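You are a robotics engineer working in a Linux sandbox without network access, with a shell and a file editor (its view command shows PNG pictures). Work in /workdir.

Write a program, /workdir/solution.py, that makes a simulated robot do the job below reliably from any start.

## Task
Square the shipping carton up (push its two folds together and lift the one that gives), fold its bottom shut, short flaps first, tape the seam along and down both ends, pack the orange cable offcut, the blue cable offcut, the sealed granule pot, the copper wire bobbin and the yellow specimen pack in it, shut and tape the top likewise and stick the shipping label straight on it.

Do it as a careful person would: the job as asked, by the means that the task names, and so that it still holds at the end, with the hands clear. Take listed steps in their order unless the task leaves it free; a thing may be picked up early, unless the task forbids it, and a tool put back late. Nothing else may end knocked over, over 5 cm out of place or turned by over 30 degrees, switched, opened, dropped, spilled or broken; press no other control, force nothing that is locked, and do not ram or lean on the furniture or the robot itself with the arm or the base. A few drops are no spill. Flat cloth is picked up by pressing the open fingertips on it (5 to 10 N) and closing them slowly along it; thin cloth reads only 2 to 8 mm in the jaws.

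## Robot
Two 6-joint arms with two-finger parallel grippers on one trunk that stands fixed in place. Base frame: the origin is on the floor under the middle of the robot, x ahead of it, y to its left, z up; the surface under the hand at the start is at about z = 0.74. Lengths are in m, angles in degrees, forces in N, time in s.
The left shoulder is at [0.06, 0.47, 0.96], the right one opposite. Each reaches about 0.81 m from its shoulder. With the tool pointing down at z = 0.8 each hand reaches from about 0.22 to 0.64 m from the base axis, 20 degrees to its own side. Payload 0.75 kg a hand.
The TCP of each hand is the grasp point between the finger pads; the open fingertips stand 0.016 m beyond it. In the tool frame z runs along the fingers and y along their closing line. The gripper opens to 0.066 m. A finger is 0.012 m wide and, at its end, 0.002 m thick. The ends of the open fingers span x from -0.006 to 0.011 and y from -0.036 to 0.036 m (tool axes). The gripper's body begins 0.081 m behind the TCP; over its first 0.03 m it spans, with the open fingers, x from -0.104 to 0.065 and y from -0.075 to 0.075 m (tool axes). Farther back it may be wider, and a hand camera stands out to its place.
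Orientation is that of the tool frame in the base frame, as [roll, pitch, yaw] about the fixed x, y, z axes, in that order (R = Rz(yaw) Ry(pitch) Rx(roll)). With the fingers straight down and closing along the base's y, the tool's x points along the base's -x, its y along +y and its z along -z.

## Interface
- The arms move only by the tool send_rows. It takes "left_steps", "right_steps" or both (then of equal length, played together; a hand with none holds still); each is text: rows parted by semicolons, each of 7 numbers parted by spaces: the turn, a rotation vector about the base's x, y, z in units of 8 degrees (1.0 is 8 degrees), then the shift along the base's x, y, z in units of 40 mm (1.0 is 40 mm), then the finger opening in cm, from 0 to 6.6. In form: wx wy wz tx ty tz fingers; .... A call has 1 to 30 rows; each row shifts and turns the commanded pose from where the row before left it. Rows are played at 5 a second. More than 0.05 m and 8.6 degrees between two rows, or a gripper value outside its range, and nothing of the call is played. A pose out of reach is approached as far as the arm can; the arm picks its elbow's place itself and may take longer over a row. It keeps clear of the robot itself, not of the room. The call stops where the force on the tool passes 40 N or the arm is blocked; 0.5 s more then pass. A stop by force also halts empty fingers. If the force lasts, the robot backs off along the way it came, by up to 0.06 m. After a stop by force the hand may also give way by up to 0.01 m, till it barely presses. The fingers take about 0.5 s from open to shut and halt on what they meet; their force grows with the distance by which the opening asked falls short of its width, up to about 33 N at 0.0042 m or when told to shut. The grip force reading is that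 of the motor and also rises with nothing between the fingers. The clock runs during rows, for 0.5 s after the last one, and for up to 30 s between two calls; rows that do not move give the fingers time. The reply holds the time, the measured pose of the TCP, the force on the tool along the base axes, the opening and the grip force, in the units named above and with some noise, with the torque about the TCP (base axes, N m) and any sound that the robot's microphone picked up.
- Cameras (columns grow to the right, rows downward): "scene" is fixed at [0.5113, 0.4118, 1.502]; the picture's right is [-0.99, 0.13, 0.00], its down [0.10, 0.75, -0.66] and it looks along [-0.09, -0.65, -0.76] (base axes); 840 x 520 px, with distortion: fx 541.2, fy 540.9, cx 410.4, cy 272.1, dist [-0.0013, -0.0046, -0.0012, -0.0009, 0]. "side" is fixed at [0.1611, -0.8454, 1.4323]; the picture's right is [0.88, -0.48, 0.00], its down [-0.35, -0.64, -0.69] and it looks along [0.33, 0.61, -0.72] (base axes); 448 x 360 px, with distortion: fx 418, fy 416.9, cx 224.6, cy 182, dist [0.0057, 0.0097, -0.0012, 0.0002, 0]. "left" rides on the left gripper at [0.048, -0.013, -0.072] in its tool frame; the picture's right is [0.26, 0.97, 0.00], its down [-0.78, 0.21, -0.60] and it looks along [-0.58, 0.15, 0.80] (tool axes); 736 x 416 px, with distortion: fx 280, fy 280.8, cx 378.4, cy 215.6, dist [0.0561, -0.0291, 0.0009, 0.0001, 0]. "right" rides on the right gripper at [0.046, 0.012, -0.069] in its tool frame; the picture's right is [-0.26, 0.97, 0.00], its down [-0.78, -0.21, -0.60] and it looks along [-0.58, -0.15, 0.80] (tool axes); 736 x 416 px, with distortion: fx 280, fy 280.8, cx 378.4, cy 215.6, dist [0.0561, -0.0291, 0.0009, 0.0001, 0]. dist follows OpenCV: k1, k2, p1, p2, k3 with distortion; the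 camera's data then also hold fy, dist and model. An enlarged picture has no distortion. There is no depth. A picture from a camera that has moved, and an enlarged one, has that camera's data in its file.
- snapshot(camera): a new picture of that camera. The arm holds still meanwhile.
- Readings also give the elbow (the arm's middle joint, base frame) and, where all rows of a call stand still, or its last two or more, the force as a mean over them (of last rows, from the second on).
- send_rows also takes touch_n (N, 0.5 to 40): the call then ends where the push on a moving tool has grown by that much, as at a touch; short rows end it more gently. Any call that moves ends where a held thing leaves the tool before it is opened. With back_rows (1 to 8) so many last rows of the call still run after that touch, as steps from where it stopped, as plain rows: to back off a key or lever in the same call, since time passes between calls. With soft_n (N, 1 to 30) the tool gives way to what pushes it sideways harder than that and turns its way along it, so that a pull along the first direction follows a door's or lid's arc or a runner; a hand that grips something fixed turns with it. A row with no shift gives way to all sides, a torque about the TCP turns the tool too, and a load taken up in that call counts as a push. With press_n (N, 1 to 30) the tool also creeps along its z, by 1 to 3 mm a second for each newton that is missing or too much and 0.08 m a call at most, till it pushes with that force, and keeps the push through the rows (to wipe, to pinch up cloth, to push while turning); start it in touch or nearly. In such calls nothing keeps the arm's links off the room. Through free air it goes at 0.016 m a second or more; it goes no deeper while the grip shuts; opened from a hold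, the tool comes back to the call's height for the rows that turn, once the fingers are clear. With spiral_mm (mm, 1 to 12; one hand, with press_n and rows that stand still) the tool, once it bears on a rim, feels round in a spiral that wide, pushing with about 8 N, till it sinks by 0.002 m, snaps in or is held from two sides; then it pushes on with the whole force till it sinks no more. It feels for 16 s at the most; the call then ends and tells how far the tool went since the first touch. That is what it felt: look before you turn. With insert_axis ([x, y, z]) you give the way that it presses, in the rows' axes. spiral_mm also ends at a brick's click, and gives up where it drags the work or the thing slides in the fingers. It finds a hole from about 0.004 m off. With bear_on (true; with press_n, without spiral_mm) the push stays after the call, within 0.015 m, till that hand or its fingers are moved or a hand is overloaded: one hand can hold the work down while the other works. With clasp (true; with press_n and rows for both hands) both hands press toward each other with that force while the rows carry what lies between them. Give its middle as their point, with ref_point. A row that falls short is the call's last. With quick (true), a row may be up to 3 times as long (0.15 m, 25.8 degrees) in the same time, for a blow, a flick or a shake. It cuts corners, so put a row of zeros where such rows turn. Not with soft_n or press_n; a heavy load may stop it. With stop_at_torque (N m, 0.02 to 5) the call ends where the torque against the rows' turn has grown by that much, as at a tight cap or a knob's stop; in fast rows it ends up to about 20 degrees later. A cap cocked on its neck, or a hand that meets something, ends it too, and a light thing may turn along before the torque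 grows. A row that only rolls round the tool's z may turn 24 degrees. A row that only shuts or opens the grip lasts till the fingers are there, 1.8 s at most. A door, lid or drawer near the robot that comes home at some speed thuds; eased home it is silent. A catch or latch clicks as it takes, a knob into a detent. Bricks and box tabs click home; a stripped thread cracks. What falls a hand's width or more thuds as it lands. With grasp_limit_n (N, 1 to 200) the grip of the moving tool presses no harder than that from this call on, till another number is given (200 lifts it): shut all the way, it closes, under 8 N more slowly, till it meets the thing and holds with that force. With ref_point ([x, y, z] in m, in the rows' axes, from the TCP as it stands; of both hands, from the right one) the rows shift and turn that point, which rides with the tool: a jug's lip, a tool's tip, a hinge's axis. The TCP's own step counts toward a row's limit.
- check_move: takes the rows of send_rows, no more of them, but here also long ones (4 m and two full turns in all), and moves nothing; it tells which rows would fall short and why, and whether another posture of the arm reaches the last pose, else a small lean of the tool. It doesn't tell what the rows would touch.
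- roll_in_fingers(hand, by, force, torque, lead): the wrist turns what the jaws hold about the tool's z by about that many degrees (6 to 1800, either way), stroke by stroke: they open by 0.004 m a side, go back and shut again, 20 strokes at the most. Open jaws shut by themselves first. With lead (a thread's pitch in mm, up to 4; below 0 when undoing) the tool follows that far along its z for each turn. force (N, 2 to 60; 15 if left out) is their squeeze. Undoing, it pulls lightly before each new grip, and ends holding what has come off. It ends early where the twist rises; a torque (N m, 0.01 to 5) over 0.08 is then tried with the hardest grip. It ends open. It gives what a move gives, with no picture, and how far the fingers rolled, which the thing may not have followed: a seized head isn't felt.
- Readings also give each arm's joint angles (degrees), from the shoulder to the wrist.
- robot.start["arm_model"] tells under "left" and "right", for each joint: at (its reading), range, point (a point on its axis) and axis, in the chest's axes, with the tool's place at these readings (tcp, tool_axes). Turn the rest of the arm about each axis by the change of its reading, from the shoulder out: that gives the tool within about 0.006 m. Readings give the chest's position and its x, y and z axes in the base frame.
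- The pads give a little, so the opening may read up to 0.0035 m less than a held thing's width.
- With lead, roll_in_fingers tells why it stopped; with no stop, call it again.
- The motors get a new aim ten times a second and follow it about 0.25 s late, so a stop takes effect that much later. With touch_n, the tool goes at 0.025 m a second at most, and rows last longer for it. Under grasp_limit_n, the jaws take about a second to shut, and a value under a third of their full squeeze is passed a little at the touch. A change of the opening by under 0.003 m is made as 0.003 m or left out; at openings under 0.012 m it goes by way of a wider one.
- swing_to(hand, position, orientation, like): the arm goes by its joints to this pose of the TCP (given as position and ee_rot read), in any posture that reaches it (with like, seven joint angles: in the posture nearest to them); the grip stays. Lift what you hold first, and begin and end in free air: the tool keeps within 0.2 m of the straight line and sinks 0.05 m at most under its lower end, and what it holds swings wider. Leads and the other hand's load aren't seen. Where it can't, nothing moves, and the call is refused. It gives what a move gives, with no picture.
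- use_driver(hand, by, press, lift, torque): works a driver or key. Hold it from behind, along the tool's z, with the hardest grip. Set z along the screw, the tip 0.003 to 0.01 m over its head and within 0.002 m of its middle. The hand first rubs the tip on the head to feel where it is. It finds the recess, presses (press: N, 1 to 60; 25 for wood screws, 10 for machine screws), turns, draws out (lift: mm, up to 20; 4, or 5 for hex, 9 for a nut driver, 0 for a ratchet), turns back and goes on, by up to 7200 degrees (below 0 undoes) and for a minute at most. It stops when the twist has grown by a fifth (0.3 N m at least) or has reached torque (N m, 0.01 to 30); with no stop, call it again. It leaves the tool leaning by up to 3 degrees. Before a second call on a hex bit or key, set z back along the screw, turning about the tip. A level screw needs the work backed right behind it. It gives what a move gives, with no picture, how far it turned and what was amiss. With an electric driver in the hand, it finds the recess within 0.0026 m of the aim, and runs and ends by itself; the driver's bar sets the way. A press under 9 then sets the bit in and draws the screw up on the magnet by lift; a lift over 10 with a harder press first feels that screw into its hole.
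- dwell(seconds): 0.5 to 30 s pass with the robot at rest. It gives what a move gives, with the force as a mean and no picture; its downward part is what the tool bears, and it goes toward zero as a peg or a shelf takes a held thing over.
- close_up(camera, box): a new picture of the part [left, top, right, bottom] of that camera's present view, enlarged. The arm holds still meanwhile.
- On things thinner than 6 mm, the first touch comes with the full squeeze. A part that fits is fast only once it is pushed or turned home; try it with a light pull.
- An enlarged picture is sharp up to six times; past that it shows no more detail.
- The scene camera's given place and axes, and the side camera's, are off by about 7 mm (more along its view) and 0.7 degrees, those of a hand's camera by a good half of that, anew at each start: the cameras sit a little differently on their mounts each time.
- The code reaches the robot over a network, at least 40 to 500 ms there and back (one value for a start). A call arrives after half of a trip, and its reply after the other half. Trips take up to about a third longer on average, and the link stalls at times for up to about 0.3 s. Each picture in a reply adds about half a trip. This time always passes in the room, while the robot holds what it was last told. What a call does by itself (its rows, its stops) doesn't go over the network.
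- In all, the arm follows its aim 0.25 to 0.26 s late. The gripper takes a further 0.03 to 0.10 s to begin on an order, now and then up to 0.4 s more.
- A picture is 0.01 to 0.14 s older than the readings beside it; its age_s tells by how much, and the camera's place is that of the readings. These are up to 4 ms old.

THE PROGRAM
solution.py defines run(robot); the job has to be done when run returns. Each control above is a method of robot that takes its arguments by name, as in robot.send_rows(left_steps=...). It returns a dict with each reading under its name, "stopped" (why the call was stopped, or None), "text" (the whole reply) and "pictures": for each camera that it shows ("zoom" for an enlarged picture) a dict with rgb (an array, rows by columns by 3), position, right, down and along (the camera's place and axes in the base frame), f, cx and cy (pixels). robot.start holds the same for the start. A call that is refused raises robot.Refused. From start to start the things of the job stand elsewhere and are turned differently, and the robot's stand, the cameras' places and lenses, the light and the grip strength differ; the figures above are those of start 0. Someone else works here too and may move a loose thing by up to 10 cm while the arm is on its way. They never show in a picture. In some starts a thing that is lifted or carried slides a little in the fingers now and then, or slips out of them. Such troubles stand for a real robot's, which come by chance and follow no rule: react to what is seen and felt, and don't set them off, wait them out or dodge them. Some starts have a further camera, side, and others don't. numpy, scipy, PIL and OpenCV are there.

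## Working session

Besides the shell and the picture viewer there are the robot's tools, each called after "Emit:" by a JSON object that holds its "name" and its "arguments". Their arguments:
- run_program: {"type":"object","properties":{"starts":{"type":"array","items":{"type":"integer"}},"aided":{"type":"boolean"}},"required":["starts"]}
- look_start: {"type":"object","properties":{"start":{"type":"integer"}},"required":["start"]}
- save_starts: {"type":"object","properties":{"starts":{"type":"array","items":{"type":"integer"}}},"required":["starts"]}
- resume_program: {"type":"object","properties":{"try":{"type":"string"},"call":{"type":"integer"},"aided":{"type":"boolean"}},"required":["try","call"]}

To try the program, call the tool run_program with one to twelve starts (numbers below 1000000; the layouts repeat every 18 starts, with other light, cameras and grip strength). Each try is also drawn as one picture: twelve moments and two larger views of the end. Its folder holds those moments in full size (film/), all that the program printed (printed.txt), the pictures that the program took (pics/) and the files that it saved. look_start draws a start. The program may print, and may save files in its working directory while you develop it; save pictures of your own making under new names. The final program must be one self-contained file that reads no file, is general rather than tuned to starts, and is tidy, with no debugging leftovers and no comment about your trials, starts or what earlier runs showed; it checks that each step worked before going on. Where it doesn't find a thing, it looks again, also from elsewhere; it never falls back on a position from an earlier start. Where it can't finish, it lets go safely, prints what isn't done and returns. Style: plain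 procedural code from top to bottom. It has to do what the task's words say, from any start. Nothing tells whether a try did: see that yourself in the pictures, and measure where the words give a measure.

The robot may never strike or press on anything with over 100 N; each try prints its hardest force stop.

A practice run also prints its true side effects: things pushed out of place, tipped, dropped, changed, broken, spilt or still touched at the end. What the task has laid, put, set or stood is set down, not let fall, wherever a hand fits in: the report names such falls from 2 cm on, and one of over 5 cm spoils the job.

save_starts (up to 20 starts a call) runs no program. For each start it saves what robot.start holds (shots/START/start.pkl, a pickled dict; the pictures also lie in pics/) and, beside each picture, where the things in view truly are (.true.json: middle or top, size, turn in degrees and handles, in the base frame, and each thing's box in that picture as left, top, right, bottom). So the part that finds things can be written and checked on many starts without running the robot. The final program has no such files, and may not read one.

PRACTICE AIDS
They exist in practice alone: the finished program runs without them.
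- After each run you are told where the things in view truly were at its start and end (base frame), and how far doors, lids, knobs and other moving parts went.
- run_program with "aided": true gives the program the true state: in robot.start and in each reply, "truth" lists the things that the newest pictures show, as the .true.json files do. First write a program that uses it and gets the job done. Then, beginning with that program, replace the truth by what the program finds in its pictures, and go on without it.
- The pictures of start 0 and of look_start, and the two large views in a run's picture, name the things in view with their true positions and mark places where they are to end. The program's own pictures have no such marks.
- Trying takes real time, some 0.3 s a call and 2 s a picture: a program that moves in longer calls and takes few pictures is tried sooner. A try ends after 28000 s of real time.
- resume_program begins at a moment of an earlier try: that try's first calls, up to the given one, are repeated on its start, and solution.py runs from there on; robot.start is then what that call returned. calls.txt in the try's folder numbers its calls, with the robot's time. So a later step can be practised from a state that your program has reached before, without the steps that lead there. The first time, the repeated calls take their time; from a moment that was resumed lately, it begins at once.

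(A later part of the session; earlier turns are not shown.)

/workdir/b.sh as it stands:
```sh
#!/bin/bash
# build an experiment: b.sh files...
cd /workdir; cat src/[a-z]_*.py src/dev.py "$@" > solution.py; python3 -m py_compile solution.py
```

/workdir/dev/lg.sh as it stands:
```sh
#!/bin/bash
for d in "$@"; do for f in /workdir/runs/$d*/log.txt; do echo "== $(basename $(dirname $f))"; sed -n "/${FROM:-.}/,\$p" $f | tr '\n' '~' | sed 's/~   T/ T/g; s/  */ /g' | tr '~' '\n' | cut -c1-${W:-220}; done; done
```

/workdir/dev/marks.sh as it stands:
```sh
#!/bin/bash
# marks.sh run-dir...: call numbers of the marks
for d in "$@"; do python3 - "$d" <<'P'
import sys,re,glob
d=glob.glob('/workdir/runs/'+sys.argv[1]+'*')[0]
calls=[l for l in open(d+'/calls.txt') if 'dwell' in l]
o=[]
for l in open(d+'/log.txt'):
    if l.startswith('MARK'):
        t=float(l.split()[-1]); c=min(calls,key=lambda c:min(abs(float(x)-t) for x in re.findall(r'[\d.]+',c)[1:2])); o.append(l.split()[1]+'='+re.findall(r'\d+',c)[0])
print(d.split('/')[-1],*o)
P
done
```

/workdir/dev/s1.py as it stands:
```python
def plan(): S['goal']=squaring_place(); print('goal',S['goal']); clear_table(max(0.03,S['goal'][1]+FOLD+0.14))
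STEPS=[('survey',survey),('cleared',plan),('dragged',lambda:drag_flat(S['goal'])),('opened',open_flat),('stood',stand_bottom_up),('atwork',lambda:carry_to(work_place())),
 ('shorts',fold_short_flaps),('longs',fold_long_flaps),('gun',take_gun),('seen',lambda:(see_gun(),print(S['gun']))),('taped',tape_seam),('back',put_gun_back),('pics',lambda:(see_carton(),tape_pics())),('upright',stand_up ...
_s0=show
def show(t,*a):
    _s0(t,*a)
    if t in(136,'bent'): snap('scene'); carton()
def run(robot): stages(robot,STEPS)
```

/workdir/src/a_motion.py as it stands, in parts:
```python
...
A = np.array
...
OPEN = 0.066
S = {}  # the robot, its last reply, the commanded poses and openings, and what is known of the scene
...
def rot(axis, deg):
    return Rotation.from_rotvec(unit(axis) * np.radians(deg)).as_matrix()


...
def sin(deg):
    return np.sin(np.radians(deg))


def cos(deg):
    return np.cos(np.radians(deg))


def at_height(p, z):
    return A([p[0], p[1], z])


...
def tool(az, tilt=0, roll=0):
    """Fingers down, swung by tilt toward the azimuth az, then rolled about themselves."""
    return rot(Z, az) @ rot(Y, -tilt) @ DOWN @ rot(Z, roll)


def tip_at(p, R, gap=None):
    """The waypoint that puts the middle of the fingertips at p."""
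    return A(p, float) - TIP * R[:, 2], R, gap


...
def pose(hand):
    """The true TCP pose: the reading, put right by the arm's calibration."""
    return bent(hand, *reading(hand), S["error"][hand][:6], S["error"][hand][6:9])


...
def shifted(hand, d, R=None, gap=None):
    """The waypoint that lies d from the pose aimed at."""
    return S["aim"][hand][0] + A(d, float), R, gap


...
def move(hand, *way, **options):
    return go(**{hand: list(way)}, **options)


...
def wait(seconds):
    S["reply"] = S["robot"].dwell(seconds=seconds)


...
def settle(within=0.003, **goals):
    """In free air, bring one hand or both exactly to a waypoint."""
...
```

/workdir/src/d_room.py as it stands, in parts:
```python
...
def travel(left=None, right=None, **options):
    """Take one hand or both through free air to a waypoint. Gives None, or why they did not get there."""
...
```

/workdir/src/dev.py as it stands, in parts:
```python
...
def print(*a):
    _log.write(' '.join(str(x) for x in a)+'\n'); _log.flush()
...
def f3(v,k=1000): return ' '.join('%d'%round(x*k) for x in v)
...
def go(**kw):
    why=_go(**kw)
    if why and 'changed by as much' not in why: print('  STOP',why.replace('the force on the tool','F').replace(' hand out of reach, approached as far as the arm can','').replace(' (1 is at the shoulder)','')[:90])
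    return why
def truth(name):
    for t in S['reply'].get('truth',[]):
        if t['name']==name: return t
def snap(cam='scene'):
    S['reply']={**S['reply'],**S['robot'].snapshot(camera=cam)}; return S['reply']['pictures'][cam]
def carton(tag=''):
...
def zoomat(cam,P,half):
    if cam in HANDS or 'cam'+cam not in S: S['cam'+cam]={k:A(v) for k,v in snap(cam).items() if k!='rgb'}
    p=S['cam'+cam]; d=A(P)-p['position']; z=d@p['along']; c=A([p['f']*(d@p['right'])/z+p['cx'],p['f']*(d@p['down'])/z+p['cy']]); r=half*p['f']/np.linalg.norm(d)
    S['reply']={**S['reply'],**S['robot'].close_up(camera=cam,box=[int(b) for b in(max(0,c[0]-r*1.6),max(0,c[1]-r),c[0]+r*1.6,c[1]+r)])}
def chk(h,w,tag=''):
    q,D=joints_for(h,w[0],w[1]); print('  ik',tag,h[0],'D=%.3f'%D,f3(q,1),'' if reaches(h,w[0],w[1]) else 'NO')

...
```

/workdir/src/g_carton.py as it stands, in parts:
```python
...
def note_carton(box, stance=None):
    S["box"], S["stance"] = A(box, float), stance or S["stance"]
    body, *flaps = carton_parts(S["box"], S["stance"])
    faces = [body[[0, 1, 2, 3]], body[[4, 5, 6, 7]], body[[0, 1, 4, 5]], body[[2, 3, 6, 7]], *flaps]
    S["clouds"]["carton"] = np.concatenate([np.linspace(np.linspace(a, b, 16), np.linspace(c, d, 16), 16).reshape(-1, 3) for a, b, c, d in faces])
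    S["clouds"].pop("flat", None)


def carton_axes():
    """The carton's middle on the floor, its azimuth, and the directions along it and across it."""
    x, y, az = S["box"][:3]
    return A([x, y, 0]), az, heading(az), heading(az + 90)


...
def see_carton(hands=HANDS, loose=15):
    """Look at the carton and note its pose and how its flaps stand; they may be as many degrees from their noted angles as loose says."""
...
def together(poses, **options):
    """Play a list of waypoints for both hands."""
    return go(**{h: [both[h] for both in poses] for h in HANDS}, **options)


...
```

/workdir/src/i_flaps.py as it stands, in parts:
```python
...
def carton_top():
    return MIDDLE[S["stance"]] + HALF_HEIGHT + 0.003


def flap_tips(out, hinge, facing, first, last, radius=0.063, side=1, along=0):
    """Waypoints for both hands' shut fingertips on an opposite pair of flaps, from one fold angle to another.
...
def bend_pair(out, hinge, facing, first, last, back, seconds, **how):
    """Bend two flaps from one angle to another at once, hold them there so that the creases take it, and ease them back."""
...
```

Emit:
{"name": "resume_program", "arguments": {"try": "067_start25", "call": 289, "aided": true}}

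```text
start 25: the program ran to its end; ended at 774 s after 60 calls; force stops 2, the hardest at 46 N; side effects: none; picture: runs/069_start25/film.png
truly, at the start (base frame, m): shipping carton middle [0.439, -0.29, 0.742], turned -89.0 degrees; orange cable offcut middle [0.369, 0.113, 0.754], turned -89.0 degrees; shipping carton inside top [0.395, -0.291, 0.828], turned -89.0 degrees; blue cable offcut middle [0.449, -0.012, 0.752], turned -10.0 degrees; sealed granule pot middle [0.495, 0.064, 0.76], turned 109.0 degrees; copper wire bobbin middle [0.409, -0.092, 0.758], turned 73.0 degrees; yellow specimen pack middle [0.644, 0.076, 0.754], turned 4.0 degrees; shipping label middle [0.599, -0.072, 0.815], turned -92.0 degrees; spindle tube middle [0.55, 0.7, 0.788], turned -90.0 degrees; drum stave middle [0.511, 0.783, 0.792], turned 180.0 degrees; shipping carton left bottom flap middle [0.349, -0.256, 0.749], turned to 0.0 degrees (shut 90.0, open 0.0); drum stave middle [0.553, 0.783, 0.792], turned 180.0 degrees; shipping carton front bottom flap middle [0.345, -0.291, 0.742], turned to 0.0 degrees (shut 90.0, open 0.0); shipping carton left wall middle [0.439, -0.255, 0.749], turned to 2.0 degrees (shut 90.0, open 0.0); drum stave middle [0.595, 0.783, 0.792], turned 180.0 degrees; shipping carton left top flap middle [0.529, -0.254, 0.749], turned to 0.0 degrees (shut 90.0, open 0.0)
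truly, at the end (base frame, m): shipping carton middle [0.382, -0.002, 0.792], turned -17.0 degrees; orange cable offcut middle [0.41, 0.289, 0.754], turned 1.0 degrees; shipping carton inside top [0.358, -0.085, 0.748], turned -17.0 degrees; blue cable offcut middle [0.425, 0.161, 0.752], turned 50.0 degrees; sealed granule pot middle [0.374, 0.208, 0.76], turned 106.0 degrees; copper wire bobbin middle [0.553, 0.284, 0.758], turned 73.0 degrees; yellow specimen pack middle [0.644, 0.076, 0.754], turned 4.0 degrees; shipping label middle [0.599, -0.072, 0.823], turned -92.0 degrees; shipping carton back top flap middle [0.334, -0.168, 0.886], turned to 1.1 degrees (shut 90.0, open 0.0); shipping carton front top flap middle [0.382, -0.002, 0.886], turned to 0.2 degrees (shut 90.0, open 0.0); shipping carton right top flap middle [0.435, -0.109, 0.852], turned to 72.4 degrees (shut 90.0, open 0.0); shipping carton right wall middle [0.475, -0.121, 0.792], turned to 89.7 degrees (shut 90.0, open 0.0); shipping carton back wall middle [0.333, -0.169, 0.792], turned to 90.3 degrees (shut 90.0, open 0.0); shipping carton left top flap middle [0.281, -0.063, 0.85], turned to 75.6 degrees (shut 90.0, open 0.0); label feeder middle [0.625, -0.074, 0.777], turned -92.0 degrees; shipping carton right bottom flap middle [0.433, -0.108, 0.745], turned to 89.7 degrees (shut 90.0, open 0.0)
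truly, parts that move: shipping carton left bottom flap turns from 90 (shut) to 0 (open) degrees: 0 at the start, 0 to 89.9 on the way, 89.8 at the end; shipping carton front bottom flap turns from 90 (shut) to 0 (open) degrees: 0 at the start, 0 to 90.2 on the way, 90 at the end; shipping carton left wall turns from 90 (shut) to 0 (open) degrees: 2 at the start, 2 to 89.7 on the way, 89.7 at the end; shipping carton left top flap turns from 90 (shut) to 0 (open) degrees: 0 at the start, -28.9 to 126.7 on the way, 75.6 at the end; shipping carton back top flap turns from 90 (shut) to 0 (open) degrees: 0.7 at the start, 0.7 to 8.2 on the way, 1.1 at the end; shipping carton front top flap turns from 90 (shut) to 0 (open) degrees: -0.4 at the start, -1 to 9.8 on the way, 0.2 at the end; shipping carton right top flap turns from 90 (shut) to 0 (open) degrees: 0 at the start, -34.4 to 121.4 on the way, 72.4 at the end; shipping carton back wall turns from 90 (shut) to 0 (open) degrees: 91.4 at the start, 90.3 to 91.4 on the way, 90.3 at the end
```

```bash
cd /workdir && dev/lg.sh 069
```

```text
== 069_start25
resumed 067_start25 0.0003 upright
 STOP left: row 1 (row 1: the arm is stretched; short by 0.012 m and 2.0 degrees)
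 gaps 2.4 2.4
 BOX upright 382 -160 -48 5 0 -14 1 3 agree 0.73 T C(448 -100 792) yaw-48 W=89 fb=90 lb=90 lt=-14 rt=-16
MARK atwork3 t= 678.8
 bent l(340 -109 813) e(3 1 3) F(-3 10 4) r(421 -208 814) e(-6 2 4) F(-4 1 6) T C(450 -101 792) yaw-48 W=89 bb=90 lb=90 rb=90 lt=126 rt=119 T rest0 C(450 -101 792) yaw-48 W=89 lb=90 lt=77 rt=73 T rest5 C(450 -101 792) ya
 lag 16 2 F 5 14 T 21 C(460 -95 792) yaw-48 W=90 bb=90 fb=90 bt=7 ft=9 lt=77 rt=73
 lag 23 2 F 9 19 T 29 C(467 -93 792) yaw-51 W=90 bb=90 fb=90 bt=8 ft=10 lt=77 rt=74
 lag 37 4 F 12 25 T 37 C(472 -92 792) yaw-52 W=90 bb=90 fb=90 bt=8 ft=10 lt=77 rt=74
 lag 49 7 F 17 34 T after C(510 -48 868) yaw-61 W=90 fb=90 lb=90 lt=76 rt=73
 STOP stopped in row 6 (left hand): F passed its limit at 46 N (the readings are from after the 
 STOP stopped in row 5 (left hand): F passed its limit at 40 N (the readings are from after the T rest0 C(396 7 792) yaw-18 W=90 rb=90 lt=76 rt=72 T rest5 C(396 7 792) yaw-18 W=90 rb=90 lt=76 rt=72 T 13 C(396 7 792) yaw-
 lag 1 -1 F 0 8 T 21 C(394 7 792) yaw-18 W=90 fb=90 rb=90 ft=3 lt=76 rt=72
 lag 5 -1 F 2 7 T 29 C(389 3 792) yaw-17 W=90 bb=90 rb=90 ft=4 lt=76 rt=72
 lag 3 -1 F 2 7 T 37 C(387 1 792) yaw-17 W=90 bb=90 rb=90 ft=6 lt=76 rt=72
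 lag 5 -1 F 2 8 T 45 C(387 2 792) yaw-17 W=90 bb=90 rb=90 ft=8 lt=76 rt=72
 lag 11 1 F 4 8 T 53 C(382 -2 792) yaw-17 W=90 bb=90 rb=90 ft=9 lt=76 rt=72
 lag 11 0 F 6 7 T after C(382 -2 792) yaw-17 W=90 rb=90 lt=76 rt=72
MARK jam t= 774.2
```

```bash
cd /workdir && dev/marks.sh 069 && cat > dev/f1.py <<'E'
def shorts(last=112):
    _, az, e, n = carton_axes()
    f=lambda hand,t: tool(az, np.interp(t, (90, 135), (36, 24))) if hand == "left" else tool(az + 180, 18)
    bend_pair(e, (0.12, 0.006), f, min(S["box"][4:6]) - 22, last, 50, 5)
    note_carton(np.r_[S["box"][:4], 0.6*last, 0.6*last, S["box"][6:]]); see_carton()
def tuck():
    centre, az, e, n = carton_axes()
    top = at_height(centre, carton_top())
    def astride(across, up, lean):
        R = rot(e, lean) @ tool(az + 180, 35)
        return tip_at(top + 0.075 * e + across * n + up * Z + rot(e, lean) @ n * OPEN / 2, R, OPEN)
    def holding(up): return tip_at(top - 0.08 * e - 0.025 * n + up * Z, tool(az, 48), 0)
    for k in ((0.03,0.1,0),(0.03,-0.014,0),(0.03,-0.014,40),(-0.02,-0.014,40),(-0.045,-0.014,15)): chk('right',astride(*k))
    chk('left',holding(-0.014))
    travel(left=holding(0.1), right=astride(0.03, 0.1, 0))
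    settle(left=holding(0.1), right=astride(0.03, 0.1, 0))
    go(left=[holding(-0.016)], right=[astride(0.03, -0.014, 0)], step=0.008, hold=1); show('down'); snap('scene'); carton()
    for k in ((0.03,-0.014,20),(0.03,-0.014,40),(0.005,-0.014,40),(-0.02,-0.014,40),(-0.045,-0.014,15)):
        move('right',astride(*k),step=0.004,turn=3,hold=1); show(k,'right'); snap('scene'); carton()
    zoomat('scene',top,0.15)
    wait(5)
    go(left=[holding(0.1)], right=[astride(-0.03, 0.1, 15)], step=0.012); snap('scene'); carton()
    note_carton(np.r_[S["box"][:4], 88, 88, 50, S["box"][7]]); see_carton()
STEPS=[('atwork3',None),('shorts3',shorts),('tuck',tuck),('longs3',fold_long_flaps)]
E
./b.sh dev/gun2.py dev/s1.py dev/f1.py
```

```text
069_start25 atwork3=299 jam=349
```

Emit:
{"name": "resume_program", "arguments": {"try": "069_start25", "call": 299, "aided": true}}

```text
start 25: the program ran to its end; ended at 758 s after 49 calls; force stops 0; side effects: none; picture: runs/070_start25/film.png
truly, at the start (base frame, m): shipping carton middle [0.439, -0.29, 0.742], turned -89.0 degrees; orange cable offcut middle [0.369, 0.113, 0.754], turned -89.0 degrees; shipping carton inside top [0.395, -0.291, 0.828], turned -89.0 degrees; blue cable offcut middle [0.449, -0.012, 0.752], turned -10.0 degrees; sealed granule pot middle [0.495, 0.064, 0.76], turned 109.0 degrees; copper wire bobbin middle [0.409, -0.092, 0.758], turned 73.0 degrees; yellow specimen pack middle [0.644, 0.076, 0.754], turned 4.0 degrees; shipping label middle [0.599, -0.072, 0.815], turned -92.0 degrees; spindle tube middle [0.55, 0.7, 0.788], turned -90.0 degrees; drum stave middle [0.511, 0.783, 0.792], turned 180.0 degrees; shipping carton left bottom flap middle [0.349, -0.256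, 0.749], turned to 0.0 degrees (shut 90.0, open 0.0); drum stave middle [0.553, 0.783, 0.792], turned 180.0 degrees; shipping carton front bottom flap middle [0.345, -0.291, 0.742], turned to 0.0 degrees (shut 90.0, open 0.0); shipping carton left wall middle [0.439, -0.255, 0.749], turned to 2.0 degrees (shut 90.0, open 0.0); drum stave middle [0.595, 0.783, 0.792], turned 180.0 degrees; shipping carton left top flap middle [0.529, -0.254, 0.749], turned to 0.0 degrees (shut 90.0, open 0.0)
truly, at the end (base frame, m): shipping carton middle [0.397, -0.137, 0.792], turned -58.0 degrees; orange cable offcut middle [0.41, 0.289, 0.754], turned 1.0 degrees; blue cable offcut middle [0.425, 0.161, 0.752], turned 50.0 degrees; sealed granule pot middle [0.374, 0.208, 0.76], turned 106.0 degrees; copper wire bobbin middle [0.553, 0.284, 0.758], turned 73.0 degrees; yellow specimen pack middle [0.644, 0.076, 0.754], turned 4.0 degrees; shipping label middle [0.599, -0.072, 0.815], turned -92.0 degrees; shipping carton back top flap middle [0.254, -0.233, 0.886], turned to 1.4 degrees (shut 90.0, open 0.0); shipping carton front top flap middle [0.396, -0.138, 0.886], turned to 1.4 degrees (shut 90.0, open 0.0); shipping carton left top flap middle [0.281, -0.115, 0.858], turned to 64.3 degrees (shut 90.0, open 0.0); shipping carton right top flap middle [0.369, -0.256, 0.86], turned to 61.3 degrees (shut 90.0, open 0.0); shipping carton back wall middle [0.253, -0.234, 0.792], turned to 91.4 degrees (shut 90.0, open 0.0); shipping carton left wall middle [0.259, -0.083, 0.792], turned to 88.6 degrees (shut 90.0, open 0.0); shipping carton right wall middle [0.39, -0.288, 0.792], turned to 88.6 degrees (shut 90.0, open 0.0); shipping carton front bottom flap middle [0.361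, -0.16, 0.742], turned to 90.0 degrees (shut 90.0, open 0.0); shipping carton right bottom flap middle [0.366, -0.252, 0.745], turned to 89.8 degrees (shut 90.0, open 0.0)
truly, parts that move: shipping carton left bottom flap turns from 90 (shut) to 0 (open) degrees: 0 at the start, 0 to 89.9 on the way, 89.8 at the end; shipping carton front bottom flap turns from 90 (shut) to 0 (open) degrees: 0 at the start, 0 to 90.2 on the way, 90 at the end; shipping carton left wall turns from 90 (shut) to 0 (open) degrees: 2 at the start, 2 to 88.6 on the way, 88.6 at the end; shipping carton left top flap turns from 90 (shut) to 0 (open) degrees: 0 at the start, -28.9 to 109.3 on the way, 64.3 at the end; shipping carton back top flap turns from 90 (shut) to 0 (open) degrees: 0.7 at the start, 0.7 to 1.9 on the way, 1.4 at the end; shipping carton front top flap turns from 90 (shut) to 0 (open) degrees: -0.4 at the start, -0.4 to 8.1 on the way, 1.4 at the end; shipping carton right top flap turns from 90 (shut) to 0 (open) degrees: 0 at the start, -34.4 to 105.2 on the way, 61.3 at the end; shipping carton back wall turns from 90 (shut) to 0 (open) degrees: 91.4 at the start, 91.4 to 91.4 on the way, 91.4 at the end
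```

```bash
cd /workdir && W=260 dev/lg.sh 070; ls runs/070*/pics | tail -5
```

```text
== 070_start25
resumed 069_start25 0.0005 atwork3
 bent l(344 -114 827) e(2 2 3) F(-3 10 5) r(418 -201 828) e(-4 3 5) F(1 3 7) T C(449 -101 792) yaw-48 W=89 lb=90 rb=90 lt=109 rt=103
 BOX upright 383 -161 -48 5 67 67 4 3 agree 0.77 T C(449 -101 792) yaw-48 W=89 fb=90 lb=90 lt=64 rt=61
MARK shorts3 t= 704.3
 ik r D=0.566 22 41 53 33 98 -109 
 ik r D=0.544 22 47 64 33 84 -118 
 ik r D=0.430 17 30 101 67 54 -173 NO
 ik r D=0.386 13 24 112 69 54 180 NO
 ik r D=0.432 16 28 100 43 64 -144 
 ik l D=0.490 -73 41 83 61 21 -76 
 down l(308 -116 841) e(-3 2 8) F(1 -1 7) r(478 -175 840) e(-1 0 5) F(3 2 7) T C(449 -101 792) yaw-48 W=89 lb=90 rb=90 lt=100 rt=95
 (0.03, -0.014, 20) r(477 -176 852) e(-1 0 6) F(12 5 -2) T C(449 -102 792) yaw-48 W=89 lb=90 rb=90 ft=8 lt=102 rt=96
 (0.03, -0.014, 40) r(475 -180 864) e(1 0 8) F(10 5 -1) T C(442 -116 792) yaw-55 W=89 lb=90 rb=90 ft=7 lt=102 rt=92
 STOP right: row 3 (row 3: joint 6 at its end; short by 0.005 m and 1.0 degrees)
 (0.005, -0.014, 40) r(470 -184 866) e(0 0 0) F(11 4 -3) T C(440 -119 792) yaw-57 W=89 lb=90 rb=90 ft=6 lt=103 rt=90
 STOP right: row 3 (row 3: joint 6 at its end; short by 0.005 m and 1.0 degrees)
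 (-0.02, -0.014, 40) r(466 -190 870) e(0 0 0) F(11 4 -1) T C(438 -123 792) yaw-59 W=89 fb=90 lb=90 ft=4 lt=103 rt=82
 (-0.045, -0.014, 15) r(426 -227 855) e(3 -1 11) F(-5 -1 5) T C(426 -145 792) yaw-66 W=89 lb=90 rb=90 bt=2 ft=5 lt=105 rt=87 T C(423 -149 792) yaw-66 W=89 fb=90 lb=90 ft=2 lt=64 rt=61
 BOX upright 342 -187 -66 5 88 88 50 3 agree 0.56 T C(423 -149 792) yaw-66 W=89 fb=90 lb=90 ft=2 lt=64 rt=61
MARK tuck t= 740.0
 STOP left: row 1 (row 1: the arm is stretched; short by 0.004 m and 0.0 degrees)
 STOP left: row 1 (row 1: joint 2 at its end; short by 0.027 m and 1.0 degrees)
 STOP left: row 1 (row 1: the arm is stretched; short by 0.016 m and 1.0 degrees)
FAILED longs3 the carton was not found
397_left.png
398_right.json
398_right.png
399_scene.json
399_scene.png
```

```bash
cd /workdir && grep -h -A1 "bent" runs/06[0-8]_start25/log.txt | head -30; grep -h "" runs/070*/calls.txt | tail -50 | cut -c1-100 | grep -n close_up; ls runs/070*/pics | grep zoom
```

```text
  bent l(333 -106 882) e(3 2 4) F(9 -16 2) r(430 -215 879) e(-6 2 1) F(-3 1 4)
   T  C(324 -223 876) yaw-45 W=89 lb=144 rb=139
--
  bent l(395 -149 933) e(-3 0 11) F(4 -6 12) r(370 -177 932) e(1 0 9) F(3 0 14)
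   T  C(327 -222 876) yaw-45 W=89 bb=90 fb=90 lb=90 rb=90
--
  bent l(341 -102 807) e(4 1 3) F(-4 9 4) r(426 -203 807) e(-5 4 3) F(-9 -3 5)
   T  C(450 -97 792) yaw-48 W=89 bb=90 lb=90 rb=90 lt=132 rt=125
--
  bent l(338 -100 811) e(2 3 7) F(-4 9 2) r(428 -208 806) e(-3 -1 2) F(-9 -1 5)
   T  C(450 -97 792) yaw-48 W=89 bb=90 lb=90 rb=90 lt=132 rt=129
29:327 725.5 s close_up
378_zoom.json
378_zoom.png
```

View /workdir/runs/070_start25/pics/378_zoom.png

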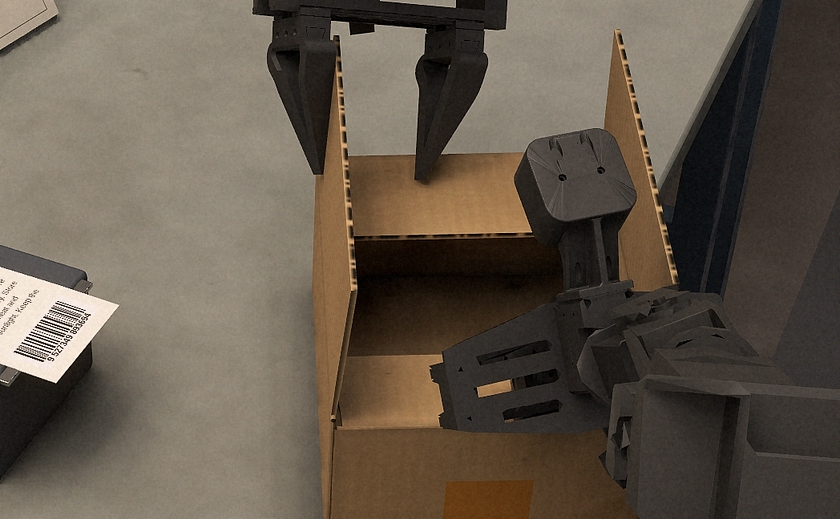

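```bash
cd /workdir && ls runs/070*/pics | grep png | tail -32 | tr '\n' ' '; python3 - <<'E'
import cv2,glob,numpy as np
f=sorted(glob.glob('/workdir/runs/070_start25/pics/3[5-7]*_scene.png'))[-7:]
print(f)
ims=[cv2.resize(cv2.imread(x)[150:350,350:610],None,fx=2,fy=2) for x in f[1:5]]
cv2.imwrite('/tmp/a.png',np.vstack([np.hstack(ims[:2]),np.hstack(ims[2:])]))
E
```

```text
354_scene.png 359_left.png 360_right.png 366_scene.png 368_scene.png 370_scene.png 372_scene.png 374_scene.png 376_scene.png 377_scene.png 378_zoom.png 381_scene.png 383_left.png 384_right.png 391_left.png 392_right.png 394_left.png 395_right.png 397_left.png 398_right.png 399_scene.png ['/workdir/runs/070_start25/pics/366_scene.png', '/workdir/runs/070_start25/pics/368_scene.png', '/workdir/runs/070_start25/pics/370_scene.png', '/workdir/runs/070_start25/pics/372_scene.png', '/workdir/runs/070_start25/pics/374_scene.png', '/workdir/runs/070_start25/pics/376_scene.png', '/workdir/runs/070_start25/pics/377_scene.png']
```

View /tmp/a.png

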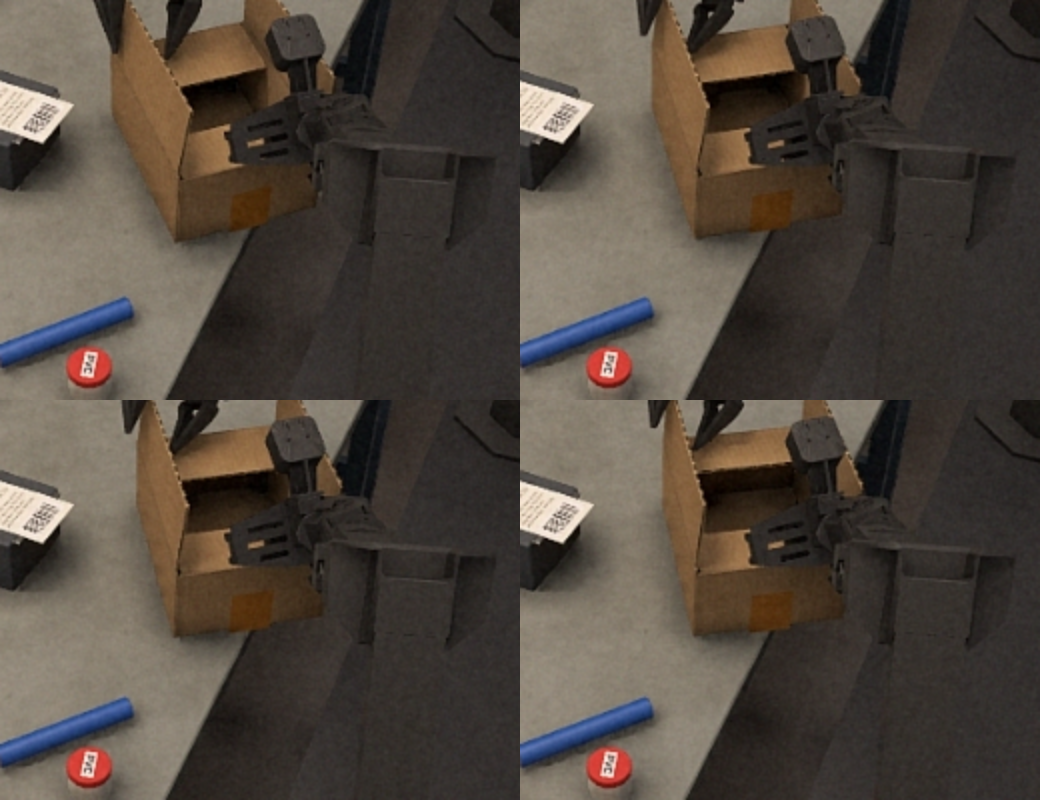

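```bash
cd /workdir && cat > dev/f1.py <<'E'
def jamtest():
    _, az, e, n = carton_axes()
    f=lambda hand,t: tool(az, np.interp(t, (90, 135), (36, 24))) if hand == "left" else tool(az + 180, 18)
    g=lambda hand, t: tool(az - 38, 48) if hand == "left" else tool(az + 127, 40)
    first=min(S["box"][4:6]) - 22; l0=min(S["box"][6:]) - 28
    bend_pair(e, (0.12, 0.006), f, first, 146, 70, 0.5) if 0 else None
    for last in (130,133,136,139):
        def st(a,b,extra): 
            w=flap_tips(e,(0.12,0.006),f,a,b); w2=flap_tips(e,(0.12,0.006),f,a,b+extra); return dict(left=w['left'],right=w2['right'])
        ready={h:w[0] for h,w in st(first,first,0).items()}
        travel(**{h:(p+Z*0.05,R,gap) for h,(p,R,gap) in ready.items()}); together([ready],step=0.015)
        go(**st(first,last,6)); wait(20); snap('scene'); carton('held'); go(**flap_tips(e,(0.12,0.006),f,last,70)); go(left=[shifted("left", Z * 0.08 - e * 0.03)], right=[shifted("right", Z * 0.08 + e * 0.03)])
        first=60; snap('scene'); carton('rest')
        tips=lambda a,b: flap_tips(-n,(0.0865,0.002),g,a,b,radius=0.066)
        ready={h:w[0] for h,w in tips(l0,l0).items()}
        travel(**{h:(p+Z*0.05,R,gap) for h,(p,R,gap) in ready.items()}); together([ready],step=0.015); go(**tips(l0,0))
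        ok=True
        for t in range(0,64,8):
            go(**tips(t,t+8),hold=2); snap('scene'); ft,bt=[truth('shipping carton %s top flap'%k) for k in ('front','back')]
            lag=[(pose(h)[0]-S['aim'][h][0])@(n*s*cos(t+8)+Z*sin(t+8)) for h,s in (('left',1),('right',-1))]; F=[A(S['reply'][h+'_contact_force'])@(n*s*cos(t+8)+Z*sin(t+8)) for h,s in (('left',1),('right',-1))]
            print('    ',t+8,'lag',f3(lag),'F',f3(F,1),ft and ft['now'],bt and bt['now'],f3(truth('shipping carton')['centre']))
            if sum(lag)>0.024: ok=False; break
        go(**tips(t+8,-15)); go(left=[shifted("left", n * 0.04),shifted("left", Z * 0.08 + n * 0.04)], right=[shifted("right", - n * 0.04),shifted("right", Z * 0.08 - n * 0.04)])
        snap('scene'); carton('after')
        if ok: break
        note_carton(np.r_[S["box"][:4], 82, 82, 10,10]); see_carton(); _, az, e, n = carton_axes()
STEPS=[('atwork3',None),('jam',jamtest)]
E
./b.sh dev/gun2.py dev/s1.py dev/f1.py
```

```text
(no output)
```

Emit:
{"name": "resume_program", "arguments": {"try": "069_start25", "call": 299, "aided": true}}

```text
start 25: the program ran to its end; ended at 911 s after 106 calls; force stops 0; side effects: none; picture: runs/071_start25/film.png
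truly, at the start (base frame, m): shipping carton middle [0.439, -0.29, 0.742], turned -89.0 degrees; orange cable offcut middle [0.369, 0.113, 0.754], turned -89.0 degrees; shipping carton inside top [0.395, -0.291, 0.828], turned -89.0 degrees; blue cable offcut middle [0.449, -0.012, 0.752], turned -10.0 degrees; sealed granule pot middle [0.495, 0.064, 0.76], turned 109.0 degrees; copper wire bobbin middle [0.409, -0.092, 0.758], turned 73.0 degrees; yellow specimen pack middle [0.644, 0.076, 0.754], turned 4.0 degrees; shipping label middle [0.599, -0.072, 0.815], turned -92.0 degrees; spindle tube middle [0.55, 0.7, 0.788], turned -90.0 degrees; drum stave middle [0.511, 0.783, 0.792], turned 180.0 degrees; shipping carton left bottom flap middle [0.349, -0.256, 0.749], turned to 0.0 degrees (shut 90.0, open 0.0); drum stave middle [0.553, 0.783, 0.792], turned 180.0 degrees; shipping carton front bottom flap middle [0.345, -0.291, 0.742], turned to 0.0 degrees (shut 90.0, open 0.0); shipping carton left wall middle [0.439, -0.255, 0.749], turned to 2.0 degrees (shut 90.0, open 0.0); drum stave middle [0.595, 0.783, 0.792], turned 180.0 degrees; shipping carton left top flap middle [0.529, -0.254, 0.749], turned to 0.0 degrees (shut 90.0, open 0.0)
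truly, at the end (base frame, m): shipping carton middle [0.451, -0.097, 0.793], turned -46.0 degrees; orange cable offcut middle [0.41, 0.289, 0.754], turned 1.0 degrees; blue cable offcut middle [0.425, 0.161, 0.752], turned 50.0 degrees; sealed granule pot middle [0.374, 0.208, 0.76], turned 106.0 degrees; copper wire bobbin middle [0.553, 0.284, 0.758], turned 73.0 degrees; yellow specimen pack middle [0.644, 0.076, 0.754], turned 4.0 degrees; shipping label middle [0.599, -0.072, 0.815], turned -92.0 degrees; shipping carton front top flap middle [0.439, -0.109, 0.883], turned to 23.5 degrees (shut 90.0, open 0.0); shipping carton back top flap middle [0.341, -0.205, 0.881], turned to 27.5 degrees (shut 90.0, open 0.0); shipping carton back wall middle [0.327, -0.219, 0.792], turned to 90.5 degrees (shut 90.0, open 0.0); shipping carton left top flap middle [0.335, -0.101, 0.843], turned to 84.8 degrees (shut 90.0, open 0.0); shipping carton right top flap middle [0.444, -0.215, 0.84], turned to 88.7 degrees (shut 90.0, open 0.0); label feeder middle [0.625, -0.074, 0.777], turned -92.0 degrees; shipping carton front bottom flap middle [0.42, -0.127, 0.742], turned to 89.9 degrees (shut 90.0, open 0.0); shipping carton left wall middle [0.305, -0.07, 0.793], turned to 89.5 degrees (shut 90.0, open 0.0); shipping carton right wall middle [0.474, -0.246, 0.793], turned to 89.5 degrees (shut 90.0, open 0.0)
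truly, parts that move: shipping carton left bottom flap turns from 90 (shut) to 0 (open) degrees: 0 at the start, 0 to 89.9 on the way, 89.7 at the end; shipping carton front bottom flap turns from 90 (shut) to 0 (open) degrees: 0 at the start, 0 to 90.2 on the way, 89.9 at the end; shipping carton left wall turns from 90 (shut) to 0 (open) degrees: 2 at the start, 2 to 89.7 on the way, 89.5 at the end; shipping carton left top flap turns from 90 (shut) to 0 (open) degrees: 0 at the start, -14.5 to 137.9 on the way, 84.8 at the end; shipping carton front top flap turns from 90 (shut) to 0 (open) degrees: -0.4 at the start, -0.4 to 49.3 on the way, 23.5 at the end; shipping carton back top flap turns from 90 (shut) to 0 (open) degrees: 0.7 at the start, 0.7 to 56.4 on the way, 27.5 at the end; shipping carton back wall turns from 90 (shut) to 0 (open) degrees: 91.4 at the start, 90.2 to 91.4 on the way, 90.5 at the end; shipping carton right top flap turns from 90 (shut) to 0 (open) degrees: -16 at the start, -16 to 145.8 on the way, 88.7 at the end
```

```bash
cd /workdir && W=260 dev/lg.sh 071
```

```text
== 071_start25
resumed 069_start25 0.0005 atwork3 T held C(449 -101 792) yaw-48 W=89 bb=90 fb=90 lb=90 rb=90 lt=132 rt=133 T rest C(449 -101 792) yaw-48 W=89 lb=90 lt=80 rt=81
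 8 lag 7 0 F 2 10 3.2 4.5 452 -99 792
 16 lag 15 0 F 4 14 7.0 8.0 455 -97 792
 24 lag 19 0 F 8 16 11.3 13.2 457 -95 792
 32 lag 27 1 F 12 22 14.0 16.4 461 -94 792 T after C(450 -98 792) yaw-47 W=90 fb=90 bt=4 lt=80 rt=81
 BOX upright 383 -158 -47 4 82 82 6 7 agree 0.73 T C(450 -98 792) yaw-47 W=90 fb=90 lb=90 bt=4 lt=80 rt=81 T held C(450 -98 792) yaw-47 W=90 bb=90 fb=90 lb=90 rb=90 lt=131 rt=138 T rest C(450 -98 792) yaw-47 W=90 lb=90 rb=90 bt=4 lt=80 rt=84
 8 lag 7 2 F 2 9 2.1 5.8 450 -98 792
 16 lag 12 2 F 4 11 7.1 10.4 454 -97 792
 24 lag 16 3 F 7 14 12.4 14.8 455 -96 792
 32 lag 27 4 F 13 22 13.6 16.2 461 -95 792 T after C(450 -98 792) yaw-46 W=90 bb=90 fb=90 bt=5 ft=2 lt=80 rt=83
 BOX upright 384 -158 -47 4 82 82 6 8 agree 0.75 T C(450 -98 792) yaw-46 W=90 fb=90 lb=90 bt=5 ft=2 lt=80 rt=83 T held C(450 -98 792) yaw-46 W=90 bb=90 fb=90 lb=90 rb=90 lt=134 rt=144 T rest C(450 -98 792) yaw-46 W=90 lb=90 rb=90 bt=5 lt=81 rt=87
 8 lag 5 2 F 1 9 1.9 6.3 449 -99 792
 16 lag 11 3 F 3 10 6.3 11.1 452 -99 792
 24 lag 16 3 F 4 12 10.9 16.8 454 -99 792
 32 lag 23 3 F 10 19 15.4 18.8 460 -96 792 T after C(451 -98 792) yaw-46 W=90 bb=90 fb=90 bt=7 ft=3 lt=81 rt=87
 BOX upright 385 -158 -46 4 82 82 7 10 agree 0.75 T C(451 -98 792) yaw-46 W=90 fb=90 lb=90 bt=7 ft=3 lt=81 rt=87 T held C(451 -98 793) yaw-46 W=90 bb=90 fb=90 lb=90 rb=90 lt=137 rt=146 T rest C(451 -98 792) yaw-46 W=90 lb=90 rb=90 bt=5 ft=3 lt=84 rt=89
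 8 lag 4 0 F 2 9 3.4 7.2 450 -98 793
 16 lag 11 0 F 3 11 7.4 12.8 453 -97 793
 24 lag 15 1 F 6 10 12.7 17.3 456 -98 792
 32 lag 18 1 F 8 13 17.4 24.2 456 -98 792
 40 lag 21 1 F 8 14 22.0 31.1 456 -97 792
 48 lag 18 1 F 9 11 30.1 39.1 456 -97 793
 56 lag 17 1 F 10 11 39.0 47.3 456 -97 792
 64 lag 14 1 F 8 10 49.3 56.4 456 -97 793 T after C(451 -97 793) yaw-46 W=90 fb=90 bt=28 ft=24 lt=85 rt=89
MARK jam t= 910.5
```

```bash
cd /workdir && cat dev/layouts.py | head -30; cat dev/t_lay.py; ls shots | head -40 | tr '\n' ' '; python3 - <<'E'
import json,glob
for s in range(18):
    f=glob.glob(f'/workdir/shots/{s}/pics/*scene.true.json')
    if not f: continue
    T=json.load(open(f[0])); T=T if isinstance(T,list) else T.get('things',T)
    print(s,[(t['name'][:14],t['centre'],t['yaw']) for t in T if 'label' in t['name']])
E
```

```text
import sys; sys.path.insert(0,'/workdir')
from lib import *
ims=[]
for s in range(18):
    T={}
    for f in glob.glob(f'shots/{s}/pics/*.true.json'):
        t=json.load(open(f))
        for o in (t if isinstance(t,list) else t['things']): T[o['name']]=o
    acc=[]
    for cam in('scene','side'):
        p=loadpic(f'shots/{s}/pics/000_{cam}.png')
        acc.append(planeview(p,[0.85,0.5,0.74],[0,-1,0],[-1,0,0],1.35,0.8,0.004).astype(np.float32))
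    im=np.maximum(*acc).astype(np.uint8)[:,:,::-1].copy()
    px=lambda P:(int((0.5-P[1])/0.004),int((0.85-P[0])/0.004))
    for x in(0.2,0.4,0.6): cv2.line(im,px([x,0.5]),px([x,-0.85]),(0,255,255),1)
    for y in(0.2,0,-0.2,-0.4): cv2.line(im,px([0.85,y]),px([0.05,y]),(0,255,255) if y else (0,0,255),1)
    l=T['shipping label']; a=np.radians(l['yaw']); e=np.array([np.cos(a),np.sin(a)]); u=np.array([-e[1],e[0]])
    c=np.array(l['centre'][:2])+u*0.026
    cv2.polylines(im,[np.array([px(c+e*i*0.06+u*j*0.059) for i,j in((1,1),(1,-1),(-1,-1),(-1,1))])],True,(0,255,0),2)
    cv2.putText(im,str(s),(5,25),0,0.9,(0,255,0),2); ims.append(im)
mont(ims,4,'/tmp/a.png')
exec(open('/workdir/dev/vt.py').read())
def truths(k):
    T={}
    for f in glob.glob(f'/workdir/shots/{k}/pics/*.true.json'):
        d=json.load(open(f)); d=d if isinstance(d,list) else d.get('things',d)
        for t in d: T[t['name']]=t
    return T
if __name__=='__main__' and 'NOMAIN' not in globals():
  for k in range(18):
    T=truths(k); o='%2d'%k
    for n in ITEMS:
        if n not in T: o+=' |        -          '; continue
        c=A(T[n]['centre']); d=c-SHOULDER['left']; o+=' | %3d %4d L%2d R%2d %s'%(c[0]*1e3,c[1]*1e3,np.hypot(*d[:2])*100,np.hypot(*(c-SHOULDER['right'])[:2])*100,'%3d'%wrap(T[n]['yaw']+90*(n==PACK)-azimuth(d),180) if n not in(POT,BOBBIN) else '')
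    t=T.get('shipping carton',dict(centre=[0,0,0],yaw=0)); m=A(t['centre'])+0.085*heading(t['yaw']); l=T.get('shipping label'); print(o,'| flat %d %d %d'%(m[0]*1e3,m[1]*1e3,t['yaw']),'lab %d %d'%(l['centre'][0]*1e3,l['centre'][1]*1e3) if l else '')
0 1 10 11 12 13 14 15 16 17 2 3 4 5 6 7 8 9 0 [('shipping label', [0.56, -0.05, 0.815], -90.0)]
1 [('shipping label', [0.55, 0.076, 0.815], -113.0), ('label feeder', [0.574, 0.066, 0.777], -113.0)]
2 [('shipping label', [0.567, 0.013, 0.815], -97.0)]
3 [('shipping label', [0.594, 0.145, 0.815], -104.0), ('label feeder', [0.619, 0.139, 0.777], -104.0)]
4 [('shipping label', [0.552, 0.039, 0.815], -86.0), ('label feeder', [0.578, 0.041, 0.777], -86.0)]
5 [('shipping label', [0.559, 0.157, 0.815], -98.0), ('label feeder', [0.585, 0.154, 0.777], -98.0)]
6 [('shipping label', [0.56, 0.1, 0.815], -90.0), ('label feeder', [0.586, 0.1, 0.777], -90.0)]
7 [('shipping label', [0.599, -0.072, 0.815], -92.0)]
8 [('shipping label', [0.556, -0.01, 0.815], -91.0)]
9 [('shipping label', [0.531, -0.001, 0.815], -116.0), ('label feeder', [0.555, -0.012, 0.777], -116.0)]
10 [('shipping label', [0.436, 0.139, 0.815], -85.0), ('label feeder', [0.462, 0.142, 0.777], -85.0)]
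11 [('shipping label', [0.502, 0.06, 0.815], -113.0), ('label feeder', [0.526, 0.05, 0.777], -113.0)]
12 [('shipping label', [0.462, 0.169, 0.815], -96.0), ('label feeder', [0.488, 0.167, 0.777], -96.0)]
13 [('shipping label', [0.481, 0.005, 0.815], -105.0), ('label feeder', [0.506, -0.001, 0.777], -105.0)]
14 [('shipping label', [0.56, 0.0, 0.815], -90.0)]
15 [('shipping label', [0.604, -0.094, 0.815], -70.0)]
16 [('shipping label', [0.571, 0.021, 0.815], -56.0)]
17 [('shipping label', [0.56, 0.08, 0.815], -98.0), ('label feeder', [0.586, 0.077, 0.777], -98.0)]
```

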